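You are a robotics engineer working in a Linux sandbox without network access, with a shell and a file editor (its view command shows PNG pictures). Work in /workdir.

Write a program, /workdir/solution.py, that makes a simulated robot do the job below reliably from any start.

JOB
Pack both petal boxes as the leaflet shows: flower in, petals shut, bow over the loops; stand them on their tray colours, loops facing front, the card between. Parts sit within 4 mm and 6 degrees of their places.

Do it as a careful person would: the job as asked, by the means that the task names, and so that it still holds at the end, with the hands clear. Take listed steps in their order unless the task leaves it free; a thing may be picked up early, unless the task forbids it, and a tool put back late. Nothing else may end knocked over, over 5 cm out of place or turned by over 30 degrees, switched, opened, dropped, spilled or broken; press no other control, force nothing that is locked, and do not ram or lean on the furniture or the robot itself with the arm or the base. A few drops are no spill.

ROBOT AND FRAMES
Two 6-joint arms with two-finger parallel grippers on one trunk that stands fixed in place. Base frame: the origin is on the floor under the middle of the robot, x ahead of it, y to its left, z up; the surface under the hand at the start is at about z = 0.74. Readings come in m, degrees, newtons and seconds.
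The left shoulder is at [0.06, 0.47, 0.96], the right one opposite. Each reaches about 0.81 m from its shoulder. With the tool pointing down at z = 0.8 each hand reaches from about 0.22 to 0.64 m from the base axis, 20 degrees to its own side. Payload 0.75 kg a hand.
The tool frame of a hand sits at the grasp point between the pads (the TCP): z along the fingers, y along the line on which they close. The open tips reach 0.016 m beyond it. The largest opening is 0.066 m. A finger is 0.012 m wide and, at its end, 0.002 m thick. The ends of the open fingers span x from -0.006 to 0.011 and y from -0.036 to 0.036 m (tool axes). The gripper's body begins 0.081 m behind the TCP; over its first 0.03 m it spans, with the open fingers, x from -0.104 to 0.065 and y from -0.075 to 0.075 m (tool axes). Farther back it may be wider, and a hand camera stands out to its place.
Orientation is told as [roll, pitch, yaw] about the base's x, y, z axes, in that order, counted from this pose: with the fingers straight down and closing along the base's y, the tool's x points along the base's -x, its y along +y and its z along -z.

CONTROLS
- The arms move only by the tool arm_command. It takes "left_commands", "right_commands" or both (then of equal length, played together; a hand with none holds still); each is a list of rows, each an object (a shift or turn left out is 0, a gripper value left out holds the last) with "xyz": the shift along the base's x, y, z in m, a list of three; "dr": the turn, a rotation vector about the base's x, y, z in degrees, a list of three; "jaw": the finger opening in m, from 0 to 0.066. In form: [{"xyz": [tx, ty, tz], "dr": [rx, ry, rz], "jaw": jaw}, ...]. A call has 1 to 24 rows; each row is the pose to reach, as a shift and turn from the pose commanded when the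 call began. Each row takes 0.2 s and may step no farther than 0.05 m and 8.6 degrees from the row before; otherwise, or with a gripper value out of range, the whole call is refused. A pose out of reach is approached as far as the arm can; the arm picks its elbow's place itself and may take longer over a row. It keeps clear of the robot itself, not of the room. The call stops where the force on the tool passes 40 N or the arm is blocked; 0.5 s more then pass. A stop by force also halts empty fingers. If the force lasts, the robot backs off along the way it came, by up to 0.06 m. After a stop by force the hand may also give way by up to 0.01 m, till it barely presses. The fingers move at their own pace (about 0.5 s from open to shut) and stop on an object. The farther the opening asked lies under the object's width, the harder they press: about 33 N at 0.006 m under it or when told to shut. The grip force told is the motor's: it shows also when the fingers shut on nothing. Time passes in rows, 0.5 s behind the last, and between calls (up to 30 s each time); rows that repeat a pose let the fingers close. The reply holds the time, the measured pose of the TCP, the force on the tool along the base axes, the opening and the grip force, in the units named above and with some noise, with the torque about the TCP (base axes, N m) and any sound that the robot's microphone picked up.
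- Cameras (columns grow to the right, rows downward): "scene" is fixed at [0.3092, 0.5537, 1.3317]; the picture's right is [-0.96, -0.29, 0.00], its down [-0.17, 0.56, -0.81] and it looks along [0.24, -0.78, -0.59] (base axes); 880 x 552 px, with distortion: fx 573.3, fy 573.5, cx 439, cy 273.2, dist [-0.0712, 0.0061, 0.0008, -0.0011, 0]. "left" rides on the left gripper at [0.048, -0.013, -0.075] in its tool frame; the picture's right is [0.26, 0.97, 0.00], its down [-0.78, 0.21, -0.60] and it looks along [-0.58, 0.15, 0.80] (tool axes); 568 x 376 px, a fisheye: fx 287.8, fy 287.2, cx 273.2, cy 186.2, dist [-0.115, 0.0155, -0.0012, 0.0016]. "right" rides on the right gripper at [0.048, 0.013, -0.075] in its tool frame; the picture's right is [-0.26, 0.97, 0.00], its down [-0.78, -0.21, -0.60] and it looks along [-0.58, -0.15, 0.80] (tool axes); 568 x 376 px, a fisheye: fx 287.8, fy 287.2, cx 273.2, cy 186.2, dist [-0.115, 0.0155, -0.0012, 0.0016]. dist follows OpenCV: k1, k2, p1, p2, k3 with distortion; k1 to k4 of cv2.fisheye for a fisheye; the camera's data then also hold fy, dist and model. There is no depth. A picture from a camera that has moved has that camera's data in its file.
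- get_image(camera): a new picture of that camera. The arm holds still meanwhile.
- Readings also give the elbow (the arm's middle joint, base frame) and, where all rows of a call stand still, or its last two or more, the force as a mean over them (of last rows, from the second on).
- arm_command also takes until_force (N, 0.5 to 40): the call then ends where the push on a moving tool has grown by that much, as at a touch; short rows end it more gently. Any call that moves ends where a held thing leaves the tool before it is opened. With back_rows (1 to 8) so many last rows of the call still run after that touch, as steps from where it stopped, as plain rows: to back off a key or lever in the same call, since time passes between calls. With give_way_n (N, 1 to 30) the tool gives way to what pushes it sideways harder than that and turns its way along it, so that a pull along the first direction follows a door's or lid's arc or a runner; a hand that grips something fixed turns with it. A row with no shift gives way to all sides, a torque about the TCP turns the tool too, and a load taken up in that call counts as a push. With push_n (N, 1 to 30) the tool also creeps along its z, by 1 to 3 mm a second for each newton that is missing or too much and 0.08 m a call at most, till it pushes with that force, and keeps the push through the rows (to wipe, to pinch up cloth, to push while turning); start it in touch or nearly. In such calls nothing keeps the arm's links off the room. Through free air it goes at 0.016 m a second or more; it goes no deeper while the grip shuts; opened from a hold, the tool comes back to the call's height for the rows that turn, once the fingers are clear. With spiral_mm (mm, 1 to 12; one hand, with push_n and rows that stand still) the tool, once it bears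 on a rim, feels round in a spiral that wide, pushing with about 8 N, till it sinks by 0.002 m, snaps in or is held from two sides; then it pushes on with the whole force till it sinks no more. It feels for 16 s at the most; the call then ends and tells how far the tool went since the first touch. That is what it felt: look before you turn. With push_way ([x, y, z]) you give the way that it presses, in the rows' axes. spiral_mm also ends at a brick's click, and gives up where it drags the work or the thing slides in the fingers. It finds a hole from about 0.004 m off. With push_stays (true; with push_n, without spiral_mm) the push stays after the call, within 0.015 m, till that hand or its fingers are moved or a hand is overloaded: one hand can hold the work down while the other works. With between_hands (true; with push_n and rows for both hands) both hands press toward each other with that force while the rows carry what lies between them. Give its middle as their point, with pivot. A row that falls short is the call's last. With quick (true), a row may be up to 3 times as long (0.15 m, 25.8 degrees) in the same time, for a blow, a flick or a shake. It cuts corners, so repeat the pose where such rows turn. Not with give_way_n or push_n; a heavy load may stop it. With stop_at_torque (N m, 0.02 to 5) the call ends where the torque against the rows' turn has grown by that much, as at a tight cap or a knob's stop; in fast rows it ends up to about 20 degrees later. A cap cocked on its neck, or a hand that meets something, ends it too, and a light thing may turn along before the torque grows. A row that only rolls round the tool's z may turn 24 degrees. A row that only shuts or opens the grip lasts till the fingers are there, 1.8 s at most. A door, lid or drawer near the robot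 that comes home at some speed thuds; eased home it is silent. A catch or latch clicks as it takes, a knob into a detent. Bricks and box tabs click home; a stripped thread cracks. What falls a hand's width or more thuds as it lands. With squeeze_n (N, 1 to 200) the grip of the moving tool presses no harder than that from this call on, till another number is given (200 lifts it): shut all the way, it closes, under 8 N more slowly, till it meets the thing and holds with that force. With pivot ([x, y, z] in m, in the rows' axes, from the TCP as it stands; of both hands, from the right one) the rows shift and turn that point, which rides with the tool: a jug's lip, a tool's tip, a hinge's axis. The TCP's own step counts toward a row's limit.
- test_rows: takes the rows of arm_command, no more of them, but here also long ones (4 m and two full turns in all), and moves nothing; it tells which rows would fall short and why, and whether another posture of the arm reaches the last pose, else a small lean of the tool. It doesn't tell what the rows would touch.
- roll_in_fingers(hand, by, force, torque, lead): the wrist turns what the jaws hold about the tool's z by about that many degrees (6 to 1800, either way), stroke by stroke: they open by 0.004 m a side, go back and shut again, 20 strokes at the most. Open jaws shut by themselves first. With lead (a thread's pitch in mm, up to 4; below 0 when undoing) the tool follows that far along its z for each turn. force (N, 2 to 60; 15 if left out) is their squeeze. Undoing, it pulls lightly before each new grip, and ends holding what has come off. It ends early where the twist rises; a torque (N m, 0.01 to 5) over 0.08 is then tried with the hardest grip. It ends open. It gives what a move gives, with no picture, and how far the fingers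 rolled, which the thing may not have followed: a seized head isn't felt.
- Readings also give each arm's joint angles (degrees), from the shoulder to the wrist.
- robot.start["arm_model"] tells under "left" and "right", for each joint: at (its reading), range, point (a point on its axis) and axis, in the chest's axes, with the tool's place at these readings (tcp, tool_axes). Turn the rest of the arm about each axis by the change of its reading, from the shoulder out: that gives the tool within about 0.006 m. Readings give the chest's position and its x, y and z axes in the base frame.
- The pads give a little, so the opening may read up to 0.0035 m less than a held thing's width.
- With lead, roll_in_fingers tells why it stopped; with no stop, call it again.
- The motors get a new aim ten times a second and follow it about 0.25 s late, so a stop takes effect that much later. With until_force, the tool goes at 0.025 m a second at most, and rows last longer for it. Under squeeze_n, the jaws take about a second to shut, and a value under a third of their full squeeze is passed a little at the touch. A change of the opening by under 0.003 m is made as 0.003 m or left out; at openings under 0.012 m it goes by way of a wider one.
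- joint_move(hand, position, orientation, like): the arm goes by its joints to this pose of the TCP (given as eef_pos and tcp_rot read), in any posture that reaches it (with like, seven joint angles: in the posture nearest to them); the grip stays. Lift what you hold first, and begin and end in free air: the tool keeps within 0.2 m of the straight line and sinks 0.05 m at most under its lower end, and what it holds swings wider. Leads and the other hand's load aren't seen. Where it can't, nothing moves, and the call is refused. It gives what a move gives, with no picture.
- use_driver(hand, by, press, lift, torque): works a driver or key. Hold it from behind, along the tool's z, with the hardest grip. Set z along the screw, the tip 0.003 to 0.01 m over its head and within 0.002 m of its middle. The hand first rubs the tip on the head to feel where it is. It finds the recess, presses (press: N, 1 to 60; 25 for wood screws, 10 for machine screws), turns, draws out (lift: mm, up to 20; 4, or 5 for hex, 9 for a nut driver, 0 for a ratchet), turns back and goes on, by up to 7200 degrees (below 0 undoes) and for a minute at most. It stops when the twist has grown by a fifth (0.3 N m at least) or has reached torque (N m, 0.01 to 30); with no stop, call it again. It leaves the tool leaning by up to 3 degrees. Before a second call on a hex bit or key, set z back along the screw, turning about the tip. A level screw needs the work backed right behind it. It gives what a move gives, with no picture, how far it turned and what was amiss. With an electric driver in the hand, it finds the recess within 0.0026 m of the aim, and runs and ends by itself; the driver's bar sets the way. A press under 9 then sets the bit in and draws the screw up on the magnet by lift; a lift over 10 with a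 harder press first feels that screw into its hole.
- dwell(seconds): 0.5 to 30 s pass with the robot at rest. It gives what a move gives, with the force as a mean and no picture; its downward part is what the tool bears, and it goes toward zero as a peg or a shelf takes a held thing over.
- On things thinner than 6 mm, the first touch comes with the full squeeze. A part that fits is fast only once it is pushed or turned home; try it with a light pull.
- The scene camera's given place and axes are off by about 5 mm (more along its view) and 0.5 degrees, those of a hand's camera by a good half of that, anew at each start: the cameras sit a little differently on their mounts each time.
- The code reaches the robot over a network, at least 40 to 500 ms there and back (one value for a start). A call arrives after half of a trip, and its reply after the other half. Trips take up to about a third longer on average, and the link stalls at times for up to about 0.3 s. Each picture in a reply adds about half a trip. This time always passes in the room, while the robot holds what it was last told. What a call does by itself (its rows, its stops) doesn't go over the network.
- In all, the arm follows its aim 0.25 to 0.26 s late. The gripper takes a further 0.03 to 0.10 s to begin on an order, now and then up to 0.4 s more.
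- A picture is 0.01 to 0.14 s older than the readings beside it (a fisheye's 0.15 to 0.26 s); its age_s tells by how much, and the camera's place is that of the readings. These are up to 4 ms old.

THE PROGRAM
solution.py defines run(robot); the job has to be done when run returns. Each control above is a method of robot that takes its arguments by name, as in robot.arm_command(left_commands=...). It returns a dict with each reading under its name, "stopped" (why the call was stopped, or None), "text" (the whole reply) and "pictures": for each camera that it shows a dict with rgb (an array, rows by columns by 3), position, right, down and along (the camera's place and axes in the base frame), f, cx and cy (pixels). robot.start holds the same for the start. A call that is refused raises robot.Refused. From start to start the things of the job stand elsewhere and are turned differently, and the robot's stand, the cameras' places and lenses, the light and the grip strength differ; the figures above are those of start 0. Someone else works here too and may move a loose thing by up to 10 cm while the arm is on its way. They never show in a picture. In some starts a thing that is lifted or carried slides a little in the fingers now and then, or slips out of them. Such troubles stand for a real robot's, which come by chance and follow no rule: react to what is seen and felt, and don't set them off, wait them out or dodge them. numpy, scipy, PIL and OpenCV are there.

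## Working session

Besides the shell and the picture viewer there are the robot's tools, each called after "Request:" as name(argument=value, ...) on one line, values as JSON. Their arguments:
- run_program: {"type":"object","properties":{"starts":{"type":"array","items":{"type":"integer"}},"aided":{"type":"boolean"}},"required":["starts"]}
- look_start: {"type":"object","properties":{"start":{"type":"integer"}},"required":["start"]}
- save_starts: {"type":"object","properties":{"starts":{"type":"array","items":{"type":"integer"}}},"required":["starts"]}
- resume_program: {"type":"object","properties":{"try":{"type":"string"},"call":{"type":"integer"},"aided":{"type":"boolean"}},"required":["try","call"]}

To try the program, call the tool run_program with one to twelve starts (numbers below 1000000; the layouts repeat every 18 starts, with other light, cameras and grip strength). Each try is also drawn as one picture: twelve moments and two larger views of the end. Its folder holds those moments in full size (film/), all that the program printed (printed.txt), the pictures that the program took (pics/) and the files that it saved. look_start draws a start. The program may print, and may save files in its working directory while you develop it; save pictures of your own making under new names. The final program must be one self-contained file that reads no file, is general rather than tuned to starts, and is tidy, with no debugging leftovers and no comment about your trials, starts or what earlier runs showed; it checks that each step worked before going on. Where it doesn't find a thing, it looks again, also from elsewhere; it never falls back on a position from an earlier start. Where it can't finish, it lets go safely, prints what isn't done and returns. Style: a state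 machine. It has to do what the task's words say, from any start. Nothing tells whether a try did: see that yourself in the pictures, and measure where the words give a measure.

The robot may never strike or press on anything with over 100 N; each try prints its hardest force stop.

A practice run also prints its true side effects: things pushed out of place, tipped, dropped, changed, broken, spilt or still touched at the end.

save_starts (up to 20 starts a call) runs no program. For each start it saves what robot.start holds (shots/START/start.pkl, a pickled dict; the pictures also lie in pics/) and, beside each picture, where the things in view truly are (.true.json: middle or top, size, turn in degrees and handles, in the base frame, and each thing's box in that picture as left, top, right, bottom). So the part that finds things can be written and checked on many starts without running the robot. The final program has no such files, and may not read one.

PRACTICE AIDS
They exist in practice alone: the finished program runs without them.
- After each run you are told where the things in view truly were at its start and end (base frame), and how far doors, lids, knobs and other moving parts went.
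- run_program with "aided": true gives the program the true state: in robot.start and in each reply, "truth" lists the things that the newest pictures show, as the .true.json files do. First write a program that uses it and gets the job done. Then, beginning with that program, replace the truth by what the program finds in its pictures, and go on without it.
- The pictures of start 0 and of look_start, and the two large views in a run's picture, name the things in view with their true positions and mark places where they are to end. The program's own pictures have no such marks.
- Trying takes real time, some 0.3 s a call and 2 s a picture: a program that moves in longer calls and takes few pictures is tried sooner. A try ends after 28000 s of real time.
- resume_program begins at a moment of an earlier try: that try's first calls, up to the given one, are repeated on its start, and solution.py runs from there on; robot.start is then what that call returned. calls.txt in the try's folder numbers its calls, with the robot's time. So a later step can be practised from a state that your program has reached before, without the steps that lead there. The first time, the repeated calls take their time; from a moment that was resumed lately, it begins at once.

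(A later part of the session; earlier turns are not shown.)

```bash
cd /workdir && sed -n 400,800p src/d_job.py; cat src/e_run.py
```

```text
        self.arms.jaw(hand, 0)
        self.go(hand, at_tip(start + top + UP * 0.02, R), step=0.012)
        self.go(hand, at_tip(start + top + UP * 0.007, R), step=0.003)
        self.go(hand, at_tip(start + top - UP * 0.001, R), *[at_tip(end + top, R)] * 2, step=0.002, free=False)
        self.go(hand, raised(self.arms[hand].pose, 0.008), step=0.002, free=False)
        above = at_tip(end + UP * ABOVE, R)
        self.go(hand, above, (*above, OPEN), step=0.012)
        return self.eyes.view(hand)

    def push_off_rim(self, colour, k):
        """Take the side petal beside which a box's floor lies on the rim, and push the box over its pocket."""
        name, hand = colour + " box", self.hand_of(colour)
        _, pick = min(petal_grips(self.world[name], k),
                      key=lambda grip: grip[0] + strain(hand, grip[1]) + strain(hand, drawn_back(grip[1], 0.09)))
        way = (self.pocket(colour) - self.world[name][:3]) * [1, 1, 0]
        self.travel(hand, drawn_back(pick, 0.07))
        self.close_on(name, Transfer(0, hand, pick, None))
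        self.go(hand, *[(pick[0] + way, pick[1])] * 2, step=0.002, free=False)
        self.let_go([0.002, 0.002, 0.002, 2, 3, 3, 9])
        self.over_box(colour)

    def sink(self, colour):
        """Press the box, by its flower, down into the middle of its pocket, whose rim raises the petals."""
        name = colour + " box"
        self.over_box(colour)
        for level in (0.011, 0.0098, 0.0086, 0.0074):
            box = self.world[name]
            aside = (box[:3] - self.pocket(colour)) @ Rz(box[3])[:, 1]
            if hangs(box) and abs(aside) > 0.003:
                self.push_off_rim(colour, 1 if aside > 0 else 3)
                box = self.world[name]
            flat = box[6:].mean() > 60
            start = np.r_[self.world[FLOWER_OF[colour] if flat else name][:2], box[2]]
            middle = self.pocket(colour) if flat or hangs(box) else pocket_under(box)
            end = np.r_[start[:2] + np.clip((middle - start)[:2], -0.0035, 0.0035), TABLE + level]
            if not self.see_open_box(self.press_flower(colour, start, end), colour, end):
                raise Trouble(f"the {name} does not show in its pocket")
            if sum(petal_tips(self.world[name])) < OPEN + 0.004 and not hangs(self.world[name]):
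                return
        raise Trouble(f"the {name} does not sink into its pocket")

    def both(self, function):
        """For each hand, what a function gives for the colour of its box."""
        return {self.hand_of(colour): function(colour) for colour in POCKET_AT}

    def way_round(self, colour):
        """Waypoints that slide the fingers down the outside of a box's side petals.

        Where these gape widely, the hand leans, and the lower finger first pushes the wider petal in.
        """
        box, R, (radii, heights) = self.world[colour + " box"], self.tool_over(colour), side_profile(9)
        tips, narrowest = petal_tips(box), OPEN if self.wedged else 0.055
        wider = Rz(box[3])[:, 1] * (1 if tips[0] > tips[1] else -1)
        middle, sweep = box[:3] + wider * abs(tips[0] - tips[1]) / 2, max(0, (sum(tips) - OPEN) / 2 + 0.007)
        leant = turn(np.cross(UP, wider) * 11 * (sweep > 0)) @ R
        beside = [at_tip(middle + wider * sweep + UP * z, leant) for z in (0.09, 0.078, 0.066, 0.066, 0.055, 0.055)]
        inward = [at_tip(middle - wider * sweep + UP * z, axes) for z, axes in [(0.055, leant)] * 2 + [(0.047, R)]]
        return beside + inward + [
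            (*at_tip(pocket_under(box) + UP * z, R), np.clip(2 * np.interp(z, heights, radii) + 0.003, narrowest, OPEN))
            for z in np.arange(0.044, PINCH, -0.004)]

    def straddle(self):
        """Bring each hand's fingers round its box."""
        for colour in sorted(POCKET_AT, key=lambda colour: abs(self.arms[self.hand_of(colour)].pose[0][1])):
            self.over_box(colour, alone=False)
            if colour in self.unseated:
                raise Trouble(f"the {colour} box does not sit in its pocket")
        self.together(self.both(self.way_round), free=False, squeeze_n=5, until_force=15)
        for colour in POCKET_AT:
            box = self.world[colour + " box"]
            self.expect(colour + " box", (pocket_under(box), Rz(box[3])), [0.001] * 3 + [1] * 4, [0] * 4)
        self.centre(0.0008)

    def centre(self, within):
        """Centre the hands on their boxes, and leave their joints without strain."""
        def centred(colour):
            axes = self.tool_over(colour, WEDGED * self.side_of(colour) if self.wedged else None)
            return at_tip(self.world[colour + " box"][:3] + UP * PINCH, axes)
        goals = self.both(centred)
        self.together({hand: [goal, goal] for hand, goal in goals.items()})
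        self.arms.settle(goals, within)
        self.arms.relax()

    def pinch(self):
        """Press the side petals shut, so gently that the flowers do not shift."""
        least, most = GRIPS["shut box"].widths
        self.arms.jaws(SIDE, 0, squeeze_n=3)
        for hand in SIDE:
            if not least < self.arms[hand].width < most:
                self.wedged = False
                raise Trouble(f"the {hand} hand's grip on its box is {self.arms[hand].width * 1000:.0f} mm wide")

    def wedge(self):
        """Twist the pinched boxes, against each other so that the tray stays, until the pockets' walls shut the loop
        petals and keep all four shut; then ease the fingers off."""
        def twist(colour):
            return OVERTWIST + (0 if self.wedged else WEDGED - self.twist_of(colour) * self.side_of(colour))
        twists = self.both(twist)
        self.arms.jaws(SIDE, 0, squeeze_n=20)
        self.arms.roll({hand: [angle / 2, angle, angle] for hand, angle in twists.items()})
        self.arms.jaws(SIDE, 0, 2, squeeze_n=1.5)
        self.arms.jaws(SIDE, OPEN, 2)
        self.arms.roll({hand: [-OVERTWIST] * 2 for hand in SIDE})
        self.wedged = True
        for colour in POCKET_AT:
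            box = self.world[colour + " box"]
            yaw = box[3] + WEDGED * self.side_of(colour) - self.twist_of(colour)
            self.expect(colour + " box", (box[:3], Rz(yaw)), [0.001] * 3 + [1] * 4)

    def side_petals(self, colour):
        """The side petals' angles of a box that stands between its hand's fingers, or None where they don't show."""
        name, view = colour + " box", self.eyes.view(self.hand_of(colour))
        box = gauge(view, self.world.camera(view), colour, self.world[name])
        if box is None:
            return None
        where = np.r_[box[:2], TABLE + POCKET_FLOOR], Rz(box[3])
        self.expect(name, where, [0.001, 0.001, 0.0003, 1, 0.2, 0.2, 1], box[6:])
        return box[[7, 9]] if box[7] + box[9] > PLAY - 1 else None      # less than the play: a finger touches one

    def gape(self):
        """The side petals' angles of both boxes, which also tell where the tray has crept."""
        angles = {colour: self.side_petals(colour) for colour in POCKET_AT}
        green, pink = (pocket_under(self.world[colour + " box"]) for colour in POCKET_AT)
        where = np.r_[(green + pink)[:2] / 2, TABLE], Rz(heading(pink - green))
        self.expect("tray", where, [0.002, 0.002, 0.0003, 1, 0.2, 0.2])
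        return angles

    def off_centre(self, colour):
        box, pose = self.world[colour + " box"], self.arms[self.hand_of(colour)].pose
        return (abs((tip_of(pose) - box[:3]) @ Rz(box[3])[:, 1]) > 0.0015
                or np.linalg.norm(turn_of(pose[1] @ self.tool_over(colour).T)) > 3)

    def toward_wider(self, colour, angles):
        """A shift that takes a box toward the side petal which gapes more."""
        lopsided = 0 if angles is None else angles[0] - angles[1]
        return Rz(self.world[colour + " box"][3])[:, 1] * np.clip(0.0002 * lopsided, -0.0006, 0.0006)

    def even_out(self, limit):
        """Wedge the straddled boxes anew until no side petal gapes over the limit."""
        unseen = 0
        for cycle in range(12):
            angles = self.gape()
            if any(pair is None for pair in angles.values()):
                unseen += 1
            elif np.max(list(angles.values())) <= limit + 0.03 * cycle:
                return self.rise()
            if unseen > 2:
                raise Trouble("the gaps between the petals do not show")
            if not cycle or any(map(self.off_centre, POCKET_AT)):
                self.centre(0.0004)
            self.arms.shift(self.both(lambda colour: self.toward_wider(colour, angles[colour])))
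            self.pinch()
            self.wedge()
        raise Trouble("the petals do not stay shut")

    def rise(self):
        """Draw the open fingers up from round the boxes."""
        heights = np.linspace(0, ABOVE - PINCH, 7)
        self.together({hand: [raised(self.arms[hand].pose, z) for z in heights] for hand in SIDE}, squeeze_n=200)

    def shut(self, limit=NEARLY_SHUT):
        """Press the side petals shut, then the loop petals."""
        self.straddle()
        if not self.wedged:
            self.pinch()
            self.wedge()
        self.even_out(limit)

    def tighten(self):
        self.shut(SHUT)

    # ------------------------------------------------------------ bows, places and card

    def seat_of_bow(self, colour, yaw=0):
        box = self.world[colour + " box"]
        return box[:3] + UP * BOW_SEAT, Rz(box[3] + yaw)

    def lower_to(self, place, deeper, step):
        """Lower a hand to a pose; gives by how much it stays off it."""
        hand = self.holding.hand
        self.go(hand, *[raised(place, -deeper)] * 2, step=step, free=False)
        return self.arms[hand].pose[0] - place[0]

    def poise(self, goal, height):
        """Bring the held thing exactly over a frame; gives the tool pose that has it in that frame."""
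        hand, place = self.holding.hand, self.pose_for(goal)
        self.go(hand, raised(place, height + 0.007))
        self.hover(hand, raised(place, height))
        return place

    def slide_on(self, goal):
        """Lower the held bow into a frame; gives whether it went there, else it is raised again."""
        hand, place = self.holding.hand, self.poise(goal, 0.033)
        width = self.arms[hand].width
        if self.lower_to(place, 0.002, 0.004)[2] < 0.005 and abs(self.arms[hand].width - width) < 0.002:
            return True
        self.go(hand, raised(place, 0.04), step=0.01, free=False)
        return False

    def bow(self, colour):
        """Slide a bow down over both loops."""
        name, box = self.bow_of(colour), colour + " box"

        def goals():
            return [(0, self.seat_of_bow(colour, a)) for a in (0, 180)]
        self.within_reach(name, goals(), colour)
        transfer = self.reach_for(name, goals(), box)
        hand = transfer.hand
        self.close_on(name, transfer)
        self.carry(transfer.goal)
        p, R = self.arms[hand].pose
        for back in (0.03, 0.045, 0.015):
            self.go(hand, (p - back * R[:, 0] * [1, 1, 0], R))
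            if self.check_held(box) and self.slide_on(nearest(goals(), transfer.goal)):
                break
        else:
            raise Trouble(f"the bow does not slide over the {box}'s loops")
        self.let_go([0.002, 0.002, 0.002, 3, 3, 3])
        if (name not in self.look(hand, box, name)
                or np.linalg.norm(self.world[name][:3] - self.seat_of_bow(colour)[0]) > 0.005):
            raise Trouble(f"the bow does not sit on the {box}")
        self.packed.add(name)
        self.bows[colour] = name

    def reseat(self, colour):
        """Take a packed box by its loops, square it and lower it into its pocket."""
        name, hand = colour + " box", self.hand_of(colour)

        def pick():
            box = self.world[name]
            return at_tip(box[:3] + UP * LOOPS, pointing(wrap(box[3] + 90, 180), 0))
        self.travel(hand, raised(pick(), 0.04))
        self.look(hand, "tray")
        self.see_box(hand, colour)
        floor, square = self.pocket(colour, POCKET_FLOOR), Rz(self.world[name][3] - self.twist_of(colour))
        self.close_on(name, Transfer(0, hand, pick(), None), GRIPS["loops"])
        self.go(hand, raised(self.arms[hand].pose, floor[2] + 0.02 - self.world[name][2]), step=0.005)
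        for aside in (0, 0.002, -0.002, 0.004, -0.004):
            above = self.pose_for((floor + square @ [aside, 0, 0.016], square))
            self.go(hand, raised(above, 0.004), step=0.005)
            self.hover(hand, above)
            self.feel_down(hand, above, 0.0155)
            if self.held_frame()[0][2] < floor[2] + 0.004:
                break
            self.go(hand, raised(above, 0.004), step=0.005, free=False)
        self.let_go([0.002, 0.002, 0.002, 2, 1, 1, 6])

    def seat(self):
        """See that boxes which have slipped from the fingers sit in their pockets again."""
        for colour in sorted(self.unseated):
            self.over_box(colour)
            if colour in self.unseated:
                self.reseat(colour)

    def turn_box(self, colour):
        """Lift the pinched box out of its pocket and stand it there with the loops facing front."""
        name, hand = colour + " box", self.hand_of(colour)
        self.arms.jaw(hand, 0, squeeze_n=GRIPS["shut box"].squeeze)
        self.hold(hand, name, GRIPS["shut box"])
        self.unseated.add(colour)
        floor, yaw = self.held_frame()[0], self.world[name][3] - self.twist_of(colour)
        turned = Rz(yaw - 90 * self.side_of(colour))
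        way_out = (0, Rz(yaw)), (0.021, Rz(yaw)), (0.021, Rz(yaw)), (0.021, turned)
        self.go(hand, *[self.pose_for((floor + UP * z, axes)) for z, axes in way_out], step=0.007)
        self.check_held()
        place = self.poise((floor - TURNING_DRIFT, turned), 0.019)
        miss = self.lower_to(place, 0.001, 0.003)
        if np.linalg.norm(miss) > 0.0045:       # an edge rests on the rim, which pushes the hand toward the pocket
            way = miss * [1, 1, 0] / np.linalg.norm(miss[:2])
            self.lower_to((place[0] + 0.009 * way, place[1]), -0.002, 0.002)
            floor, place = floor + 0.005 * way, (place[0] + 0.005 * way, place[1])
            miss = self.lower_to(place, 0.001, 0.002)
        self.feel_held()
        self.holding = None
        self.expect(name, (floor, turned), [0.002, 0.002, 0.0003, 1.5, 0.2, 0.2, 1], [0, 5, 0, 5])
        if np.linalg.norm(miss) > 0.0045:
            raise Trouble(f"the {name} does not go into its pocket")
        self.unseated.discard(colour)

    def stand(self):
        """Turn one box after the other, while the other hand keeps its box shut and the tray in place."""
        self.straddle()
        if self.wedged:
            self.gape()
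            self.centre(0.0004)
        self.pinch()
        self.wedged = False
        for colour in POCKET_AT:
            if not self.faces_front(colour):
                self.turn_box(colour)
        self.arms.relax()
        self.wedge()
        self.even_out(NEARLY_SHUT)

    def card(self):
        """Stand the card in the tray's slot, turned until its ends touch both walls, which then keep it upright."""
        def goal(turned=0):
            tray, yaw = self.world["tray"], self.world["card"][3]
            return tray[:3] + UP * POCKET_FLOOR, Rz(yaw + wrap(tray[3] - yaw, 180) + turned)
        transfer = self.reach_for("card", [(0, goal())])
        hand = transfer.hand
        self.close_on("card", transfer)
        self.carry(transfer.goal)
        p, R = raised(self.pose_for(transfer.goal), 0.035)
        for back in (0, -0.012, 0.006, -0.006, 0.012, 0):
            self.go(hand, (p - R[:, 1] * HAND_CAMERA[hand][0][1] - back * R[:, 0] * [1, 1, 0], R))
            self.touch_down(TABLE + TRAY_TOP)
            if not self.check_held("tray"):
                continue
            above = raised(self.pose_for(goal()), 0.016)
            self.go(hand, raised(above, 0.007))
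            self.hover(hand, above)
            self.feel_down(hand, above, 0.017)
            if self.held_frame()[0][2] < TABLE + POCKET_FLOOR + 0.004:
                break
            self.go(hand, raised(above, 0.007), step=0.01, free=False)
        else:
            raise Trouble("the card does not go into its slot")
        self.go(hand, *[self.pose_for((self.held_frame()[0], goal(4)[1]))] * 2, free=False)
        self.arms.jaw(hand, 0, 2, squeeze_n=1.5)
        self.let_go([0.002, 0.002, 0.002, 2, 3, 3])

    def card_lean(self):
        """Look along the card from above; gives by how much it leans."""
        hand, (middle, axes) = self.hand_of("pink"), frame(self.world["tray"])
        p, R = at_tip(middle + UP * 0.096, pointing(-90 * SIDE[hand] + wrap(heading(axes[:, 0]) - 90, 180), 0))
        self.travel(hand, (p - R[:, 1] * HAND_CAMERA[hand][0][1], R))
        mouth, depth = middle + UP * POCKET_RIM, POCKET_RIM - POCKET_FLOOR
        guesses = [[*values_of(mouth - leant[:, 2] * depth, leant), TRAY_TOP - POCKET_FLOOR]
                   for leant in (axes @ turn([lean, 0, 0]) for lean in (-8, -4, 0, 4, 8))]
        spread = [0.002, 0.002, 0.0005, 1.5, 3, 3, 0.0005]
        if not self.eyes.choose(self.eyes.view(hand), "card", guesses, spread, (12, 8, 5, 3, 3)):
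            raise Trouble("the card does not stand in its slot")
        return abs(np.degrees(np.arcsin(frame(self.world["card"])[1][:, 2] @ axes[:, 1])))

    def upright(self):
        """Set the card anew while it leans; gives whether it had to be touched."""
        for touches in range(3):
            if self.card_lean() < 4.8:
                return touches > 0
            self.card()
        raise Trouble("the card does not stay upright")

    # ------------------------------------------------------------ after a trouble

    def put_back(self):
        """Set a thing that is still held down where it was taken; one that has slipped out is to be sought."""
        (hand, name, grip, _), held = self.holding, self.still_held()
        if held and name != "tray" and np.linalg.norm(self.held_frame()[0] - self.taken_from[0]) > 0.005:
            self.carry(self.taken_from)
            self.hover(hand, raised(self.pose_for(self.taken_from), 0.016))
            self.go(hand, self.pose_for(self.taken_from), step=0.005, free=False)
        self.let_go([0.005, 0.005, 0.001, 4, 2, 2, 6])
        if grip in PACKED_GRIPS:
            where = self.taken_from[0] + UP * 0.006, Rz(self.world[name][3])
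            self.expect(name, where, [0.004, 0.004, 0.006, 12, 1, 1, 6], [0, 15, 0, 15])
        elif not held:
            self.eyes.lose(name)
        elif self.taken_from[0][2] < TABLE + 0.003:
            self.lay_flat(name)

    def let_all_go(self):
        """Empty both hands and take them out of the way."""
        if self.holding:
            self.put_back()
        for hand in SIDE:
            if self.arms[hand].width > GRIPS["shut box"].widths[0]:
                self.arms.jaw(hand, OPEN, 2)
            pose = self.arms[hand].pose
            if tip_of(pose)[2] < TABLE + 0.11:
                way_out = between(pose, drawn_back(pose, TABLE + 0.11 - tip_of(pose)[2]), 0.012, 1)
                self.go(hand, *[unstretched(hand, higher) for higher in way_out], free=False)
            self.arms.jaw(hand, OPEN, squeeze_n=200)
        for hand in SIDE:
            self.park(hand)


# ---------------------------------------------------------------- the state machine

class State(Enum):
    WAKE = "cameras calibrated"
    SURVEY = "parts found"
    CLEAR = "room made for the tray"
    FETCH_TRAY = "tray within reach of both hands"
    SET_OUT = "{} box set out"
    FLOWER = "flower in the {} box"
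    SINK = "{} box's petals raised"
    SHUT = "petals shut"
    BOW = "bow over the {} box's loops"
    SEAT = "packed boxes in their pockets"
    STAND = "boxes on their colours, loops facing front"
    CARD = "card between the boxes"
    UPRIGHT = "card upright"
    TIGHTEN = "petals shut at the end"
    CHECK = "last check"
    RECOVER = "hands emptied after a trouble"
    FINISH = "hands clear"
    END = ""


Task = namedtuple("Task", "state colour", defaults=[None])
PLAN = [Task(State.WAKE), Task(State.SURVEY), Task(State.CLEAR), Task(State.FETCH_TRAY),
        *[Task(state, colour) for colour in POCKET_AT for state in (State.SET_OUT, State.FLOWER, State.SINK)],
        Task(State.SHUT), *[Task(State.BOW, colour) for colour in POCKET_AT], Task(State.SEAT), Task(State.STAND),
        Task(State.CARD), Task(State.UPRIGHT), Task(State.TIGHTEN), Task(State.CHECK)]
TRIES = 5       # how often one task may fail before the job is given up


class Job:
    """Goes from task to task of the plan; a trouble leads by way of RECOVER back to the first that is not done."""

    def __init__(self, robot):
        self.packer = packer = Packer(robot)
        self.amiss = (Trouble, robot.Refused, np.linalg.LinAlgError)
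        self.task, self.done, self.failures = PLAN[0], set(), Counter()
        self.actions = {
            State.WAKE: packer.wake, State.SURVEY: packer.survey, State.CLEAR: packer.clear,
            State.FETCH_TRAY: packer.fetch_tray, State.SET_OUT: packer.set_out, State.FLOWER: packer.flower,
            State.SINK: packer.sink, State.SHUT: packer.shut, State.BOW: packer.bow, State.SEAT: packer.seat,
            State.STAND: packer.stand, State.CARD: packer.card, State.UPRIGHT: packer.upright,
            State.TIGHTEN: packer.tighten, State.CHECK: self.check, State.RECOVER: self.recover,
            State.FINISH: packer.let_all_go}

    def check(self):
        """Touching the card eases the petals, so they are then tightened and checked once more."""
        if self.packer.upright():
            self.done.discard(Task(State.TIGHTEN))
            raise Trouble("the card had leant over")

    def recover(self):
        """Things may have moved, and a bow only goes over loops that are still together."""
        if self.left_to_do()[0].state is State.BOW:
            self.done.discard(Task(State.SHUT))
        self.done -= {Task(State.SURVEY), Task(State.CLEAR), Task(State.FETCH_TRAY), Task(State.SEAT)}
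        self.packer.let_all_go()
        self.packer.home()

    def left_to_do(self):
        return [task for task in PLAN if task not in self.done]

    def following(self, task, worked):
        """The task that comes after one which has worked or failed."""
        may_retry = not worked and self.failures[task] < TRIES
        if task.state is State.FINISH:
            return task if may_retry else Task(State.END)
        if may_retry:
            return Task(State.RECOVER)
        return self.left_to_do()[0] if worked and self.left_to_do() else Task(State.FINISH)

    def step(self):
        task = self.task
        try:
            self.actions[task.state](*filter(None, [task.colour]))
        except self.amiss as trouble:
            print(f"{task.state.name}: {trouble}")
            self.failures[task] += 1
            self.task = self.following(task, worked=False)
        else:
            self.done.add(task)
            self.task = self.following(task, worked=True)


def run(robot):
    job = Job(robot)
    while job.task.state is not State.END:
        job.step()
    undone = [task.state.value.format(task.colour) for task in job.left_to_do()]
    if undone:
        print("Not done: " + "; ".join(undone))
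    else:
        print("Both boxes are packed and on the tray, the card between them.")
```

```bash
cd /workdir && grep -n "card" src/a_core.py src/b_vision.py; sed -n '/^class Eyes/,$p' src/b_vision.py
```

```text
src/b_vision.py:252:def card_shape(sunk):
src/b_vision.py:253:    """As much of the card as stands above this height."""
src/b_vision.py:302:    A box's further values are its petals' angles; the card's is the depth to which it is sunk in a slot.
src/b_vision.py:311:    elif kind == "card":
src/b_vision.py:312:        parts = {"grey": card_shape(values[6])}
src/b_vision.py:477:def stands_in_wood(view, pose, card):
src/b_vision.py:478:    """The leaflet and the arms have grey patches too, but only the card has its wooden holder all round it."""
src/b_vision.py:479:    p, R = frame(card)
src/b_vision.py:481:    holder = view.draw(top, pose) > view.draw(placed(card_shape(card[6]), p, R)[0], pose)
src/b_vision.py:508:            if score > 0.42 and on_work_area(at) and (kind != "card" or stands_in_wood(view, pose, there)):
src/b_vision.py:630:THINGS = ("green box", "pink box", "tray", *BOWS, "rose", "peony", "card")
src/b_vision.py:639:    more = {"box": [FLAT] * 4, "card": [0.012]}.get(kind, [])
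src/b_vision.py:641:    return (np.r_[0, 0, TABLE + 0.008 * (kind == "card"), 0, 0, 0, more],
src/b_vision.py:678:            self.uncalibrated.discard(view.camera)
class Eyes:
    """Takes pictures and keeps the world's picture of the things and the arms up to date."""

    def __init__(self, robot, arms):
        self.robot, self.arms, self.world = robot, arms, World()
        self.lenses, self.wood = {}, {}
        self.sightings = dict.fromkeys(THINGS, 0)       # 0: the thing's place is not known
        self.loose = set(THINGS)                        # the things that have not been put in their places
        self.fallen = set()
        self.uncalibrated = set(SIDE)
        for name in THINGS:
            self.world.put(name, *lying(name))

    def view(self, camera, picture=None):
        if picture is None:
            if camera in SIDE:
                self.arms.rest()
            picture = self.robot.get_image(camera=camera)["pictures"][camera]
        if camera not in self.lenses:
            self.lenses[camera] = Lens(picture)
        view = View(camera, picture, self.lenses[camera], self.arms.arm.get(camera), self.wood.get(camera))
        self.wood[camera] = view.wood
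        if camera in self.uncalibrated and view.width > OPEN - 0.002:
            self.calibrate(view)
        if camera in SIDE:
            view.hide_fingers(mounted(camera, self.world[camera + " mount"]))
        return view

    def calibrate(self, view):
        mount, support = find_mount(view)
        if support >= 35:
            self.world.put(view.camera + " mount", mount, [0.0005] * 3 + [0.15] * 3)
            self.uncalibrated.discard(view.camera)

    def lose(self, name):
        """Have a thing sought anew."""
        self.sightings[name] = 0
        if name not in self.loose:
            self.loose.add(name)
            self.fallen.add(name)

    def new_posture(self, hand):
        self.world.new_posture(hand)
        self.arms[hand].offset = self.world.offset(hand)

    def accept(self, name, fit):
        self.world.x, self.world.P = fit.x, fit.P
        self.sightings[name] += 1
        for hand in SIDE:
            self.arms[hand].offset = self.world.offset(hand)
        return True

    def follow(self, view, name, fitting=0.6):
        """Refine the place of a thing that is about where it is thought to be; gives whether it shows there."""
        world, kind = self.world, kind_of(name)
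        world.loosen(name, [0.0004, 0.0004, 0.0001, 3 if kind == "bow" else 0.2, 0, 0] + [0.5] * 4 * (kind == "box"))
        fit = world.fit(view, name, world[name], self.reaches(view, name))
        return fit.fitting > fitting and fit.in_sight > 0.25 and fit.surprise < 60 and self.accept(name, fit)

    def reaches(self, view, name):
        """How many pixels away to seek a thing's edges, round by round."""
        first = np.clip(0.011 * view.lens.f[0] / np.linalg.norm(view.told[0] - self.world[name][:3]), 10, 26)
        return [int(reach) for reach in np.geomspace(first, 3, 4 + int(first > 14))] + [3]

    def attempt(self, view, name, values, spread, reaches):
        """Fit a thing that is taken to be about here, whatever was known of it."""
        world = self.world
        world.camera(view)
        before = world.x.copy(), world.P.copy()
        world.put(name, values, spread)
        fit = world.fit(view, name, values, reaches)
        world.x, world.P = before
        return fit

    def choose(self, view, name, guesses, spread, reaches):
        """Fit a thing from each of several guesses and keep the best; gives whether it shows."""
        best = max((self.attempt(view, name, np.array(guess), np.array(spread), reaches) for guess in guesses),
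                   key=lambda fit: (fit.fitting - 0.5) * fit.in_sight)
        return best.fitting > 0.55 and best.in_sight > 0.3 and self.accept(name, best)

    def candidates(self, view, name, values):
        """Where a search puts a thing; it does not stray far, and one bow is not taken for the other."""
        world, known, pose = self.world, self.sightings[name], self.world.camera(view)
        twins = [world[other] for other in BOWS if name in BOWS and other != name and self.sightings[other]]

        def apart(a, b):
            a, b = a[:3] - pose[0], b[:3] - pose[0]
            return np.linalg.norm(a - b * a[2] / b[2])
        for start in search(view, pose, name, values)[:4]:
            away = apart(start, world[name]) if known else 0.04
            if (away < 0.15 and all(apart(start, twin) > min(away, 0.04) for twin in twins)
                    and (name in self.loose or abs(start[3] - values[3]) < 35)):
                yield start

    def sight(self, view, name):
        """Look for a thing, also away from its known place; gives whether it shows."""
        world, loose = self.world, name in self.loose
        if self.sightings[name] and self.follow(view, name, 0.75 if loose else 0.6):
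            return True
        values, spread = lying(name, name in self.fallen)
        values[3] = world[name][3]
        if not loose:
            values, spread = world[name], np.maximum(spread, world.spread(name))
        fits = []
        for start in list(self.candidates(view, name, values)):
            fit = world.fit(view, name, start, (5, 4, 3, 3)) if self.sightings[name] else None
            if fit is None or fit.surprise > 40 or fit.fitting < 0.7:
                reaches = (5, 4, 3, 3) if loose and name not in self.fallen else self.reaches(view, name)
                fit = self.attempt(view, name, start, spread, reaches)
            fits.append(fit)
        fits = [fit for fit in fits if fit.fitting > 0.6 and fit.in_sight > 0.45]
        return bool(fits) and self.accept(name, max(fits, key=lambda fit: fit.fitting))
```

```bash
cd /workdir && cat src/a_core.py | sed -n 1,320p; cat dev/x.py dev/all.py dev/sum.sh
```

```text
from collections import Counter, namedtuple
from enum import Enum

import cv2
import numpy as np
from scipy.interpolate import CubicSpline, PchipInterpolator
from scipy.spatial import cKDTree

# Lengths are in m and angles in degrees unless a name or a comment says otherwise.
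TABLE = 0.74
UP = np.array([0.0, 0.0, 1.0])
SIDE = {"left": -1, "right": 1}
OTHER = {"left": "right", "right": "left"}
OPEN = 0.066


class Trouble(Exception):
    """A step did not come out as it should."""


# ---------------------------------------------------------------- geometry

def turn(vector):
    return cv2.Rodrigues(np.radians(np.asarray(vector, float)))[0]


def turn_of(R):
    sine = np.array([R[2, 1] - R[1, 2], R[0, 2] - R[2, 0], R[1, 0] - R[0, 1]]) / 2
    size, cosine = np.linalg.norm(sine), (np.trace(R) - 1) / 2
    if size < 1e-7:
        return np.degrees(cv2.Rodrigues(R)[0].ravel())
    return sine / size * np.degrees(np.arctan2(size, cosine))


def Rz(angle):
    c, s = np.cos(np.radians(angle)), np.sin(np.radians(angle))
    return np.array([[c, -s, 0], [s, c, 0], [0, 0, 1]])


def Ry(angle):
    c, s = np.cos(np.radians(angle)), np.sin(np.radians(angle))
    return np.array([[c, 0, s], [0, 1, 0], [-s, 0, c]])


def wrap(angle, period=360):
    return (angle + period / 2) % period - period / 2


def heading(vector):
    return np.degrees(np.arctan2(vector[1], vector[0]))


def squared(M):
    u, _, v = np.linalg.svd(M)
    return u @ v


DOWN = np.diag([-1.0, 1.0, -1.0])


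def from_rpy(rpy):
    return Rz(rpy[2]) @ Ry(rpy[1]) @ turn([rpy[0], 0, 0]) @ DOWN


def to_rpy(R):
    M = R @ DOWN
    return np.degrees([np.arctan2(M[2, 1], M[2, 2]), -np.arcsin(np.clip(M[2, 0], -1, 1)),
                       np.arctan2(M[1, 0], M[0, 0])])


def pointing(toward, tilt, roll=0.0):
    """Tool axes with the fingers leaning by tilt toward a heading; at roll 0 the camera is underneath."""
    return Rz(toward) @ Ry(-tilt) @ Rz(roll) @ DOWN


# ---------------------------------------------------------------- the arms

UPPER_ARM, ELBOW_BEND, FOREARM, HAND = 0.3059, 11.31, 0.3, 0.2
JOINT_LOW = np.array([-170, -100, 22, -170, -102, -172])
JOINT_HIGH = np.array([170, 68, 172, 170, 122, 172])
TIP = np.array([0.0037, 0.0, 0.016])    # middle of the fingers' ends, tool frame


def shoulder(hand):
    return np.array([0.06, -0.47 * SIDE[hand], 0.96])


def links(hand, q):
    """Elbow, wrist and the tool's axes."""
    s = SIDE[hand]
    base = Rz(s * q[0])
    fore = base @ Ry(q[1] + q[2])
    elbow = shoulder(hand) + UPPER_ARM * (base @ Ry(q[1] + ELBOW_BEND))[:, 2]
    return elbow, elbow + FOREARM * fore[:, 2], fore @ Rz(s * q[3]) @ Ry(q[4]) @ Rz(s * q[5])


def forward(hand, q):
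    _, wrist, R = links(hand, q)
    return wrist + HAND * R[:, 2], R


def postures(hand, p, R):
    """The joint angles, for both ways of the wrist, that put the tool at this pose."""
    s = SIDE[hand]
    w = p - HAND * R[:, 2] - shoulder(hand)
    d = np.linalg.norm(w)
    if not 0.05 < d < UPPER_ARM + FOREARM:
        return []
    bend = np.degrees(np.arccos((d * d - UPPER_ARM ** 2 - FOREARM ** 2) / (2 * UPPER_ARM * FOREARM)))
    lean = np.degrees(np.arccos(w[2] / d) - np.arccos((d * d + UPPER_ARM ** 2 - FOREARM ** 2) / (2 * UPPER_ARM * d)))
    M = (Rz(heading(w)) @ Ry(lean + bend)).T @ R
    a, b, c = heading(M[:, 2]), np.degrees(np.arccos(np.clip(M[2, 2], -1, 1))), heading([-M[2, 0], M[2, 1]])
    arm = [s * heading(w), lean - ELBOW_BEND, bend + ELBOW_BEND]
    return [np.array(arm + [s * a, b, s * c]), np.array(arm + [wrap(s * a + 180), -b, wrap(s * c + 180)])]


def nearest_posture(hand, p, R, near):
    found = [near + wrap(q - near) for q in postures(hand, p, R)]
    return min(found, key=lambda q: np.abs(q - near).sum()) if found else None


def beyond_limits(q):
    return np.maximum(np.maximum(JOINT_LOW - q, q - JOINT_HIGH), 0).sum()


def between(start, end, step, angle_step):
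    """Poses along a straight line, without the first."""
    spin = turn_of(end[1] @ start[1].T)
    n = max(1, int(np.ceil(max(np.linalg.norm(end[0] - start[0]) / step, np.linalg.norm(spin) / angle_step))))
    return [(start[0] + (end[0] - start[0]) * i / n, turn(spin * i / n) @ start[1]) for i in range(1, n + 1)]


class Arm:
    """One arm, with a model of its joints' sag and friction that learns from every free move."""

    def __init__(self, hand, reading):
        self.hand = hand
        self.offset = np.zeros(6)          # true joint angles less the readings
        self.learnt = np.zeros((2, 6))     # extra lag of each joint, going down and going up
        self.read(reading)
        self.command = self.read_pose

    def read(self, reading):
        hand = self.hand
        self.read_pose = np.array(reading[hand + "_eef_pos"]), from_rpy(reading[hand + "_tcp_rot"])
        told = np.delete(reading[hand + "_joint angles"], 2)
        q = nearest_posture(hand, *self.read_pose, told)
        self.q = q if q is not None and np.abs(q - told).max() < 0.5 else told
        self.width = reading[hand + "_gripper_width"]
        self.force = np.array(reading[hand + "_wrist_force"])

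    @property
    def pose(self):
        return forward(self.hand, self.q + self.offset)

    def lag(self, q, way):
        """How far each joint stays from its command while it moves in this way (-1 to 1)."""
        s = SIDE[self.hand]
        elbow, wrist, R = links(self.hand, q)
        out, fore = Rz(s * q[0])[:, 0], (wrist - elbow) / FOREARM
        at_elbow = out @ (0.39 * fore + 0.09 * R[:, 2])
        at_shoulder = at_elbow + 2 * out @ (elbow - shoulder(self.hand))
        weight = np.cross(R[:, 2], -UP)
        pitch_axis = R @ Rz(-s * q[5])[:, 1]
        sag = np.array([0, 1.48 * at_shoulder, 1.27 * at_elbow, 0.65 * s * fore @ weight, 0.3 * pitch_axis @ weight, 0])
        friction = np.array([0.16, 0.17 + 0.87 * abs(at_shoulder), 0.48, 0.17, 0.2, 0.18])
        idle = np.array([0, -0.18, 0, 0, 0, 0]) * (1 - way * way)
        return sag + idle - friction * way + self.learnt[0] * (1 - way) / 2 + self.learnt[1] * (1 + way) / 2

    def joint_path(self, poses, q=None):
        """True joint angles along the poses, or None where the arm cannot follow them."""
        q = self.q + self.offset if q is None else q
        path = []
        for p, R in poses:
            nxt = nearest_posture(self.hand, p, R, q)
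            if nxt is None or beyond_limits(nxt) > beyond_limits(q) or np.abs(nxt - q).max() > 35:
                return None
            path.append(nxt)
            q = nxt
        return path

    def commands(self, path):
        """The poses to command so that the joints run along the path, and the way in which each ends."""
        last, way, out = self.q, np.zeros(6), []
        for true in path:
            q = true - self.offset
            if np.abs(q - last).max() > 1e-6:
                way = np.tanh((q - last) / 0.04)
            out.append(forward(self.hand, q - self.lag(q, way)))
            last = q
        return out, way

    def learn(self, goal, way):
        miss = self.q + self.offset - goal
        if np.abs(miss).max() < 2.5:
            for side, moved in enumerate((way < -0.7, way > 0.7)):
                self.learnt[side] += 0.35 * np.clip(miss, -0.6, 0.6) * moved


class Arms:
    """Moves both arms by true poses."""

    def __init__(self, robot):
        self.robot = robot
        self.arm = {hand: Arm(hand, robot.start) for hand in SIDE}

    def __getitem__(self, hand):
        return self.arm[hand]

    def take(self, reply):
        for arm in self.arm.values():
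            arm.read(reply)
        return reply

    def send(self, rows, **options):
        """Command rows of (position, axes, jaw) for each hand; gives the reason for a stop, or None."""
        count = max(len(r) for r in rows.values())
        for first in range(0, count, 24):
            call, ends = {}, {}
            for hand, poses in rows.items():
                piece = (poses + poses[-1:] * count)[first:min(first + 24, count)]
                p0, R0 = self[hand].command
                call[hand + "_commands"] = [{"xyz": (p - p0).tolist(), "dr": turn_of(R @ R0.T).tolist(),
                                             **({} if jaw is None else {"jaw": float(jaw)})} for p, R, jaw in piece]
                ends[hand] = piece[-1][:2]
            reply = self.take(self.robot.arm_command(**call, **options))
            stop = reply["stopped"] or next((key for key in reply if "out of reach" in key), None)
            for hand in rows:
                self[hand].command = self[hand].read_pose if stop else ends[hand]
            if stop:
                return stop
        return None

    def play(self, plans, free=True, **options):
        """Run rows of (true joint angles, jaw) for each hand; gives the reason for a stop, or None."""
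        rows, ways = {}, {}
        for hand, plan in plans.items():
            poses, ways[hand] = self[hand].commands([q for q, _ in plan])
            rows[hand], last = [], self[hand].command
            for pose, (_, jaw) in zip(poses, plan):
                rows[hand] += [(*piece, jaw) for piece in between(last, pose, 0.048, 8.3)]
                last = pose
        stop = self.send(rows, **options)
        if free and not stop:
            for hand, plan in plans.items():
                self[hand].learn(plan[-1][0], ways[hand])
        return stop

    def roll(self, angles):
        """Turn the command of each hand's last joint by these angles; the other joints stay as they are."""
        rows = {}
        for hand in angles:
            p, R = self[hand].command
            rows[hand] = [(p, R @ Rz(SIDE[hand] * angle), None) for angle in angles[hand]]
        self.send(rows)

    def shift(self, shifts):
        """Shift each hand's command."""
        self.send({hand: [(self[hand].command[0] + shift, self[hand].command[1], None)]
                   for hand, shift in shifts.items()})

    def relax(self):
        """Command both arms to stay just where they are."""
        self.play({hand: [(arm.q + arm.offset, None)] * 2 for hand, arm in self.arm.items()}, free=False)

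    def plan(self, hand, waypoints, step=0.03, angle_step=7.5):
        """Rows along straight lines through waypoints (position, axes) or (position, axes, jaw)."""
        poses, jaws, last = [], [], self[hand].pose
        for point in waypoints:
            line = between(last, point[:2], step, angle_step)
            poses += line
            jaws += [point[2] if len(point) > 2 else None] * len(line)
            last = point[:2]
        path = self[hand].joint_path(poses)
        if path is None:
            raise Trouble(f"the {hand} arm cannot follow a path")
        return list(zip(path, jaws))

    def settle(self, goals, within=0.0008):
        """Correct small misses of the poses {hand: (position, axes)}, more leniently the longer it takes."""
        for lenience in (0, 0, 0, 0.0005, 0.0008, 0.0012, 0.0016, 0.002):
            off = {hand: goal for hand, goal in goals.items()
                   if np.linalg.norm(self[hand].pose[0] - goal[0]) > within + lenience}
            if not off:
                return
            self.play({hand: self.plan(hand, [goal]) * 2 for hand, goal in off.items()})

    def jaws(self, hands, width, rows=1, **options):
        call = {hand + "_commands": [{"jaw": float(width)}] * rows for hand in hands}
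        self.take(self.robot.arm_command(**call, **options))

    def jaw(self, hand, width, rows=1, **options):
        self.jaws([hand], width, rows, **options)
        return self[hand].width

    def rest(self):
        """A hand's picture is older than the readings, so the arm has to have been still for a while."""
        self.take(self.robot.dwell(seconds=0.5))

    def jump(self, hand, q):
        """Go by the joints to these true angles."""
        arm = self[hand]
        told = q - arm.offset
        p, R = forward(hand, told)
        reply = self.take(self.robot.joint_move(hand=hand, position=p.tolist(), orientation=to_rpy(R).tolist(),
                                                like=np.insert(told, 2, 0.0).tolist()))
        arm.command = arm.read_pose if reply["stopped"] else (p, R)
        return reply["stopped"]




# ---- development harness
import pickle,traceback,time,sys
np.set_printoptions(precision=2,suppress=True,linewidth=200)
LOG=[]; TRUTH={}; MISS=[]
TN={'green box':'green favour box','pink box':'pink favour box','tray':'wooden favour tray','rose':'yellow wax rose','peony':'purple wax peony','card':'greeting card'}
def _truth(r):
    bows=[t for t in r.get('truth',[]) or [] if t['name']=='ribbon bow']
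    for t in r.get('truth',[]) or []:
        if t['name']!='ribbon bow': TRUTH[t['name']]=t
    if len(bows)==2: TRUTH['bow0'],TRUTH['bow1']=bows
    elif bows:
        t=bows[0]; ks=[k for k in TRUTH if k.startswith('bow')]; d=[np.linalg.norm(np.array(TRUTH[k]['centre'])-t['centre']) for k in ks]
        TRUTH[ks[int(np.argmin(d))] if len(ks)==2 or (d and min(d)<0.01) else 'bow%d'%len(ks)]=t
class Spy:
    def __init__(s,robot):
        s.r=robot; s.start=robot.start; s.Refused=robot.Refused; s.last=robot.start; s.n=0; _truth(robot.start); s.p=None
        LOG.append(('start',{k:v for k,v in robot.start.items() if k!='text'}))
    def __getattr__(s,name):
        f=getattr(s.r,name)
        def call(**kw):
            r=f(**kw); s.n+=1; _truth(r)
            if name=='get_image':
                pic=dict(r['pictures'][kw['camera']]); pic['rgb']=cv2.imencode('.jpg',pic['rgb'],[1,97,cv2.IMWRITE_JPEG_SAMPLING_FACTOR,cv2.IMWRITE_JPEG_SAMPLING_FACTOR_444])[1]
                w=s.p.world; LOG.append(('pic',kw['camera'],'c%d %s'%(s.n,sys._getframe(2).f_code.co_name),pic,{k:v for k,v in s.last.items() if k not in('pictures','text','truth')},dict(TRUTH),(dict(w.at),w.x.copy(),w.P.copy(),dict(s.p.eyes.sightings),set(s.p.eyes.loose),s.p.holding and tuple(s.p.holding[:2])+(tuple(s.p.holding[2]),s.p.holding[3]))))
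            elif 'left_eef_pos' in r:
                s.last=r; LOG.append(('move',{k:v for k,v in r.items() if k not in('pictures','text')},name,kw,s.n))
                extra={k:v for k,v in r.items() if k not in s.start and 'allow a turn' not in k and 'mean force' not in k and k not in('truth','stopped')}
                if extra or r['stopped']: note('  call',s.n,'stopped',r['stopped'],extra)
            return r
        return call
def note(*a): print(*a,file=open('notes.txt','a'))
def tru(n,near=None):
    ts=[t for k,t in TRUTH.items() if k==TN.get(n) or n.endswith('bow') and k.startswith('bow')]
    return None if not ts else ts[0] if near is None else min(ts,key=lambda t:np.linalg.norm(near[:2]-t['centre'][:2]))
def petals(col):
    x=TRUTH[col+' favour box']; out=[None]*4
    for n in ('left','right','front loop','back loop'):
        t=TRUTH.get(f'{col} box {n} petal')
        if t: out[int(round((heading(np.subtract(t['pivot'],x['centre']))-x['yaw'])/90))%4]=t['now']
    return out
def tinfo(n,v):
    t=tru(n,v)
    if t is None: return ''
    return 'true %s yaw %.1f tilt %.1f %s'%(np.round(np.multiply(t['centre'],1e3)).astype(int),t['yaw'],t.get('tilt',0),petals(n.split()[0]) if 'box' in n else '')
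def watch(p):
    spy=p.robot; spy.p=p; acc=p.eyes.accept; fit=p.world.fit
    def fit2(view,name,start,reaches):
        f=fit(view,name,start,reaches); v=f.x[p.world.at[name]]
        if sys._getframe(2).f_code.co_name!='take_in' and sys._getframe(3).f_code.co_name!='take_in':
            note(f'  c{spy.n} {view.camera[0]} {name}: fit {f.fitting*100:.0f} sight {f.in_sight*100:.0f} sur {f.surprise:.0f}',np.round(np.r_[v[:3]*1e3,v[3:]],1),tinfo(name,v))
        return f
    p.world.fit=fit2
    play=p.arms.play
    def play2(plans,free=True,**o):
        r=play(plans,free,**o)
        for h,pl in plans.items(): MISS.append((spy.n,h,free,len(pl),tip_of(p.arms[h].pose)-tip_of(forward(h,pl[-1][0])),p.arms[h].q+p.arms[h].offset-pl[-1][0]))
        return r
    p.arms.play=play2
JOB=[None]
def dump(p,tag):
    d={k:v for k,v in p.__dict__.items() if k not in('robot','arms','eyes','world','last_view','holding')}
    j=JOB[0]; enc=lambda t:(t.state.name,t.colour)
    pickle.dump((d,p.world.at,p.world.x,p.world.P,p.eyes.sightings,p.eyes.loose,p.eyes.wood,{h:(a.command,a.learnt) for h,a in p.arms.arm.items()},dict(TRUTH),p.robot.n,(enc(j.task),[enc(t) for t in j.done]),p.eyes.fallen),open('s%d.pkl'%p.robot.n,'wb'))
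    note('== call',p.robot.n,'t %.0f'%p.robot.last['time_s'],'real %.0f'%(time.time()-T0),tag)
def undump(p,fn):
    D=pickle.load(open(fn,'rb'))
    d,p.world.at,p.world.x,p.world.P,p.eyes.sightings,p.eyes.loose,p.eyes.wood,A,T,p.robot.n=D[:10]; p.__dict__.update(d); p.holding=None
    TRUTH.update(T); p.eyes.uncalibrated=set(); p.eyes.fallen=D[11] if len(D)>11 else set()
    for h in A: p.arms[h].command,p.arms[h].learnt=A[h]; p.arms[h].offset=p.world.offset(h)
    if len(D)>10: dec=lambda t:Task(State[t[0]],t[1]); JOB[0].task=dec(D[10][0]); JOB[0].done=set(map(dec,D[10][1]))
T0=time.time(); _print=print
def print(*a,**k):
    _print(*a,**k)
    if 'file' not in k: note('!!',*a)
def verdict():
    try:
        t=TRUTH['wooden favour tray']; R=Rz(t['yaw']); rel=lambda x,o:np.round((np.subtract(x['centre'],o)@R)[:2]*1e3).astype(int).tolist()
        out=['tray %s %d'%(t['centre'][:2],t['yaw'])]
        for c,f in FLOWER_OF.items():
            b=TRUTH[c+' favour box']; fl=TRUTH[TN[f]]; bw=tru('bow',np.array(b['centre']))
            out.append('%s %s z%d yaw %d tilt %d %s fl %s z%d t%d bow %s z%d y%d t%d'%(c[0],rel(b,t['centre']+R@[POCKET_AT[c],0,0]),b['centre'][2]*1e3-740,wrap(b['yaw']-t['yaw']-90,180),b['tilt'],petals(c),rel(fl,b['centre']),round((fl['centre'][2]-b['centre'][2])*1e3),fl['tilt'],rel(bw,b['centre']),round((bw['centre'][2]-b['centre'][2])*1e3),wrap(bw['yaw']-b['yaw'],180),bw['tilt']))
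        k=TRUTH['greeting card']; out.append('card %s z%d y%d t%d'%(rel(k,t['centre']),round(k['centre'][2]*1e3-740),wrap(k['yaw']-t['yaw'],180),k['tilt']))
        return ' | '.join(out)
    except Exception as e: return repr(e)
def drive(p,until=None,most=5):
    j=JOB[0]
    while j.task.state is not State.END and j.task!=until and sum(j.failures.values())<most:
        t=j.task; j.step(); dump(p,'%s %s -> %s'%(t.state.name,t.colour or '',j.task.state.name))
    p.eyes.view('scene'); note('END',verdict())
def run(robot):
    JOB[0]=Job(Spy(robot)); p=JOB[0].packer; watch(p)
    try: main(p)
    except Exception: note(traceback.format_exc()); _print(traceback.format_exc()[-400:])
    finally: pickle.dump(LOG,open('log.pkl','wb')); pickle.dump(MISS,open('miss.pkl','wb'))
def peek(p,tag,cam='scene'):
    if cam: p.eyes.view(cam)
    t=TRUTH['wooden favour tray']
    note(tag,'t %.0f'%p.robot.last['time_s'],'tray',t['centre'][:2],t['yaw'],*[(c[0],TRUTH[c+' favour box']['yaw'],petals(c)) for c in ('green','pink')])
def petals_as(col,yaw):
    x=TRUTH[col+' favour box']; out=[None]*4
    for n in ('left','right','front loop','back loop'):
        t=TRUTH.get(f'{col} box {n} petal')
        if t: out[int(round((heading(np.subtract(t['pivot'],x['centre']))-yaw)/90))%4]=t['now']
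    return out
_sp=Packer.side_petals
def _sp2(p,colour):
    r=_sp(p,colour); v=p.world[colour+' box']; h=p.hand_of(colour)
    if TRUTH:
        t=TRUTH['wooden favour tray']; b=TRUTH[colour+' favour box']
        note('  G c%d t%.0f'%(p.robot.n,p.robot.last['time_s']),colour[0],r if r is None else np.round(r,1),'true',petals_as(colour,v[3]),'yaw',b['yaw'],'%.1f'%v[3],'tray',t['centre'][:2],t['yaw'],'hand',np.round(p.arms[h].pose[0]*1e3,1),'card',TRUTH.get('greeting card',{}).get('tilt'),'fl',np.round(np.subtract(TRUTH[TN[FLOWER_OF[colour]]]['centre'],b['centre'])[:2]*1e3))
    else: note('  G c%d'%p.robot.n,colour[0],r if r is None else np.round(r,1))
    return r
Packer.side_petals=_sp2
def main(p): drive(p)
#!/bin/bash
# dev/sum.sh RUN : troubles and verdict of each start
for d in /workdir/runs/$1_start*; do echo "=== $(basename $d) $(grep '^== call' $d/notes.txt | tail -1 | cut -c3-40)"; grep -E '^(!!|END|  call|Traceback)' $d/notes.txt | cut -c1-${2:-330} | uniq -c | sed 's/^ *//'; done
```

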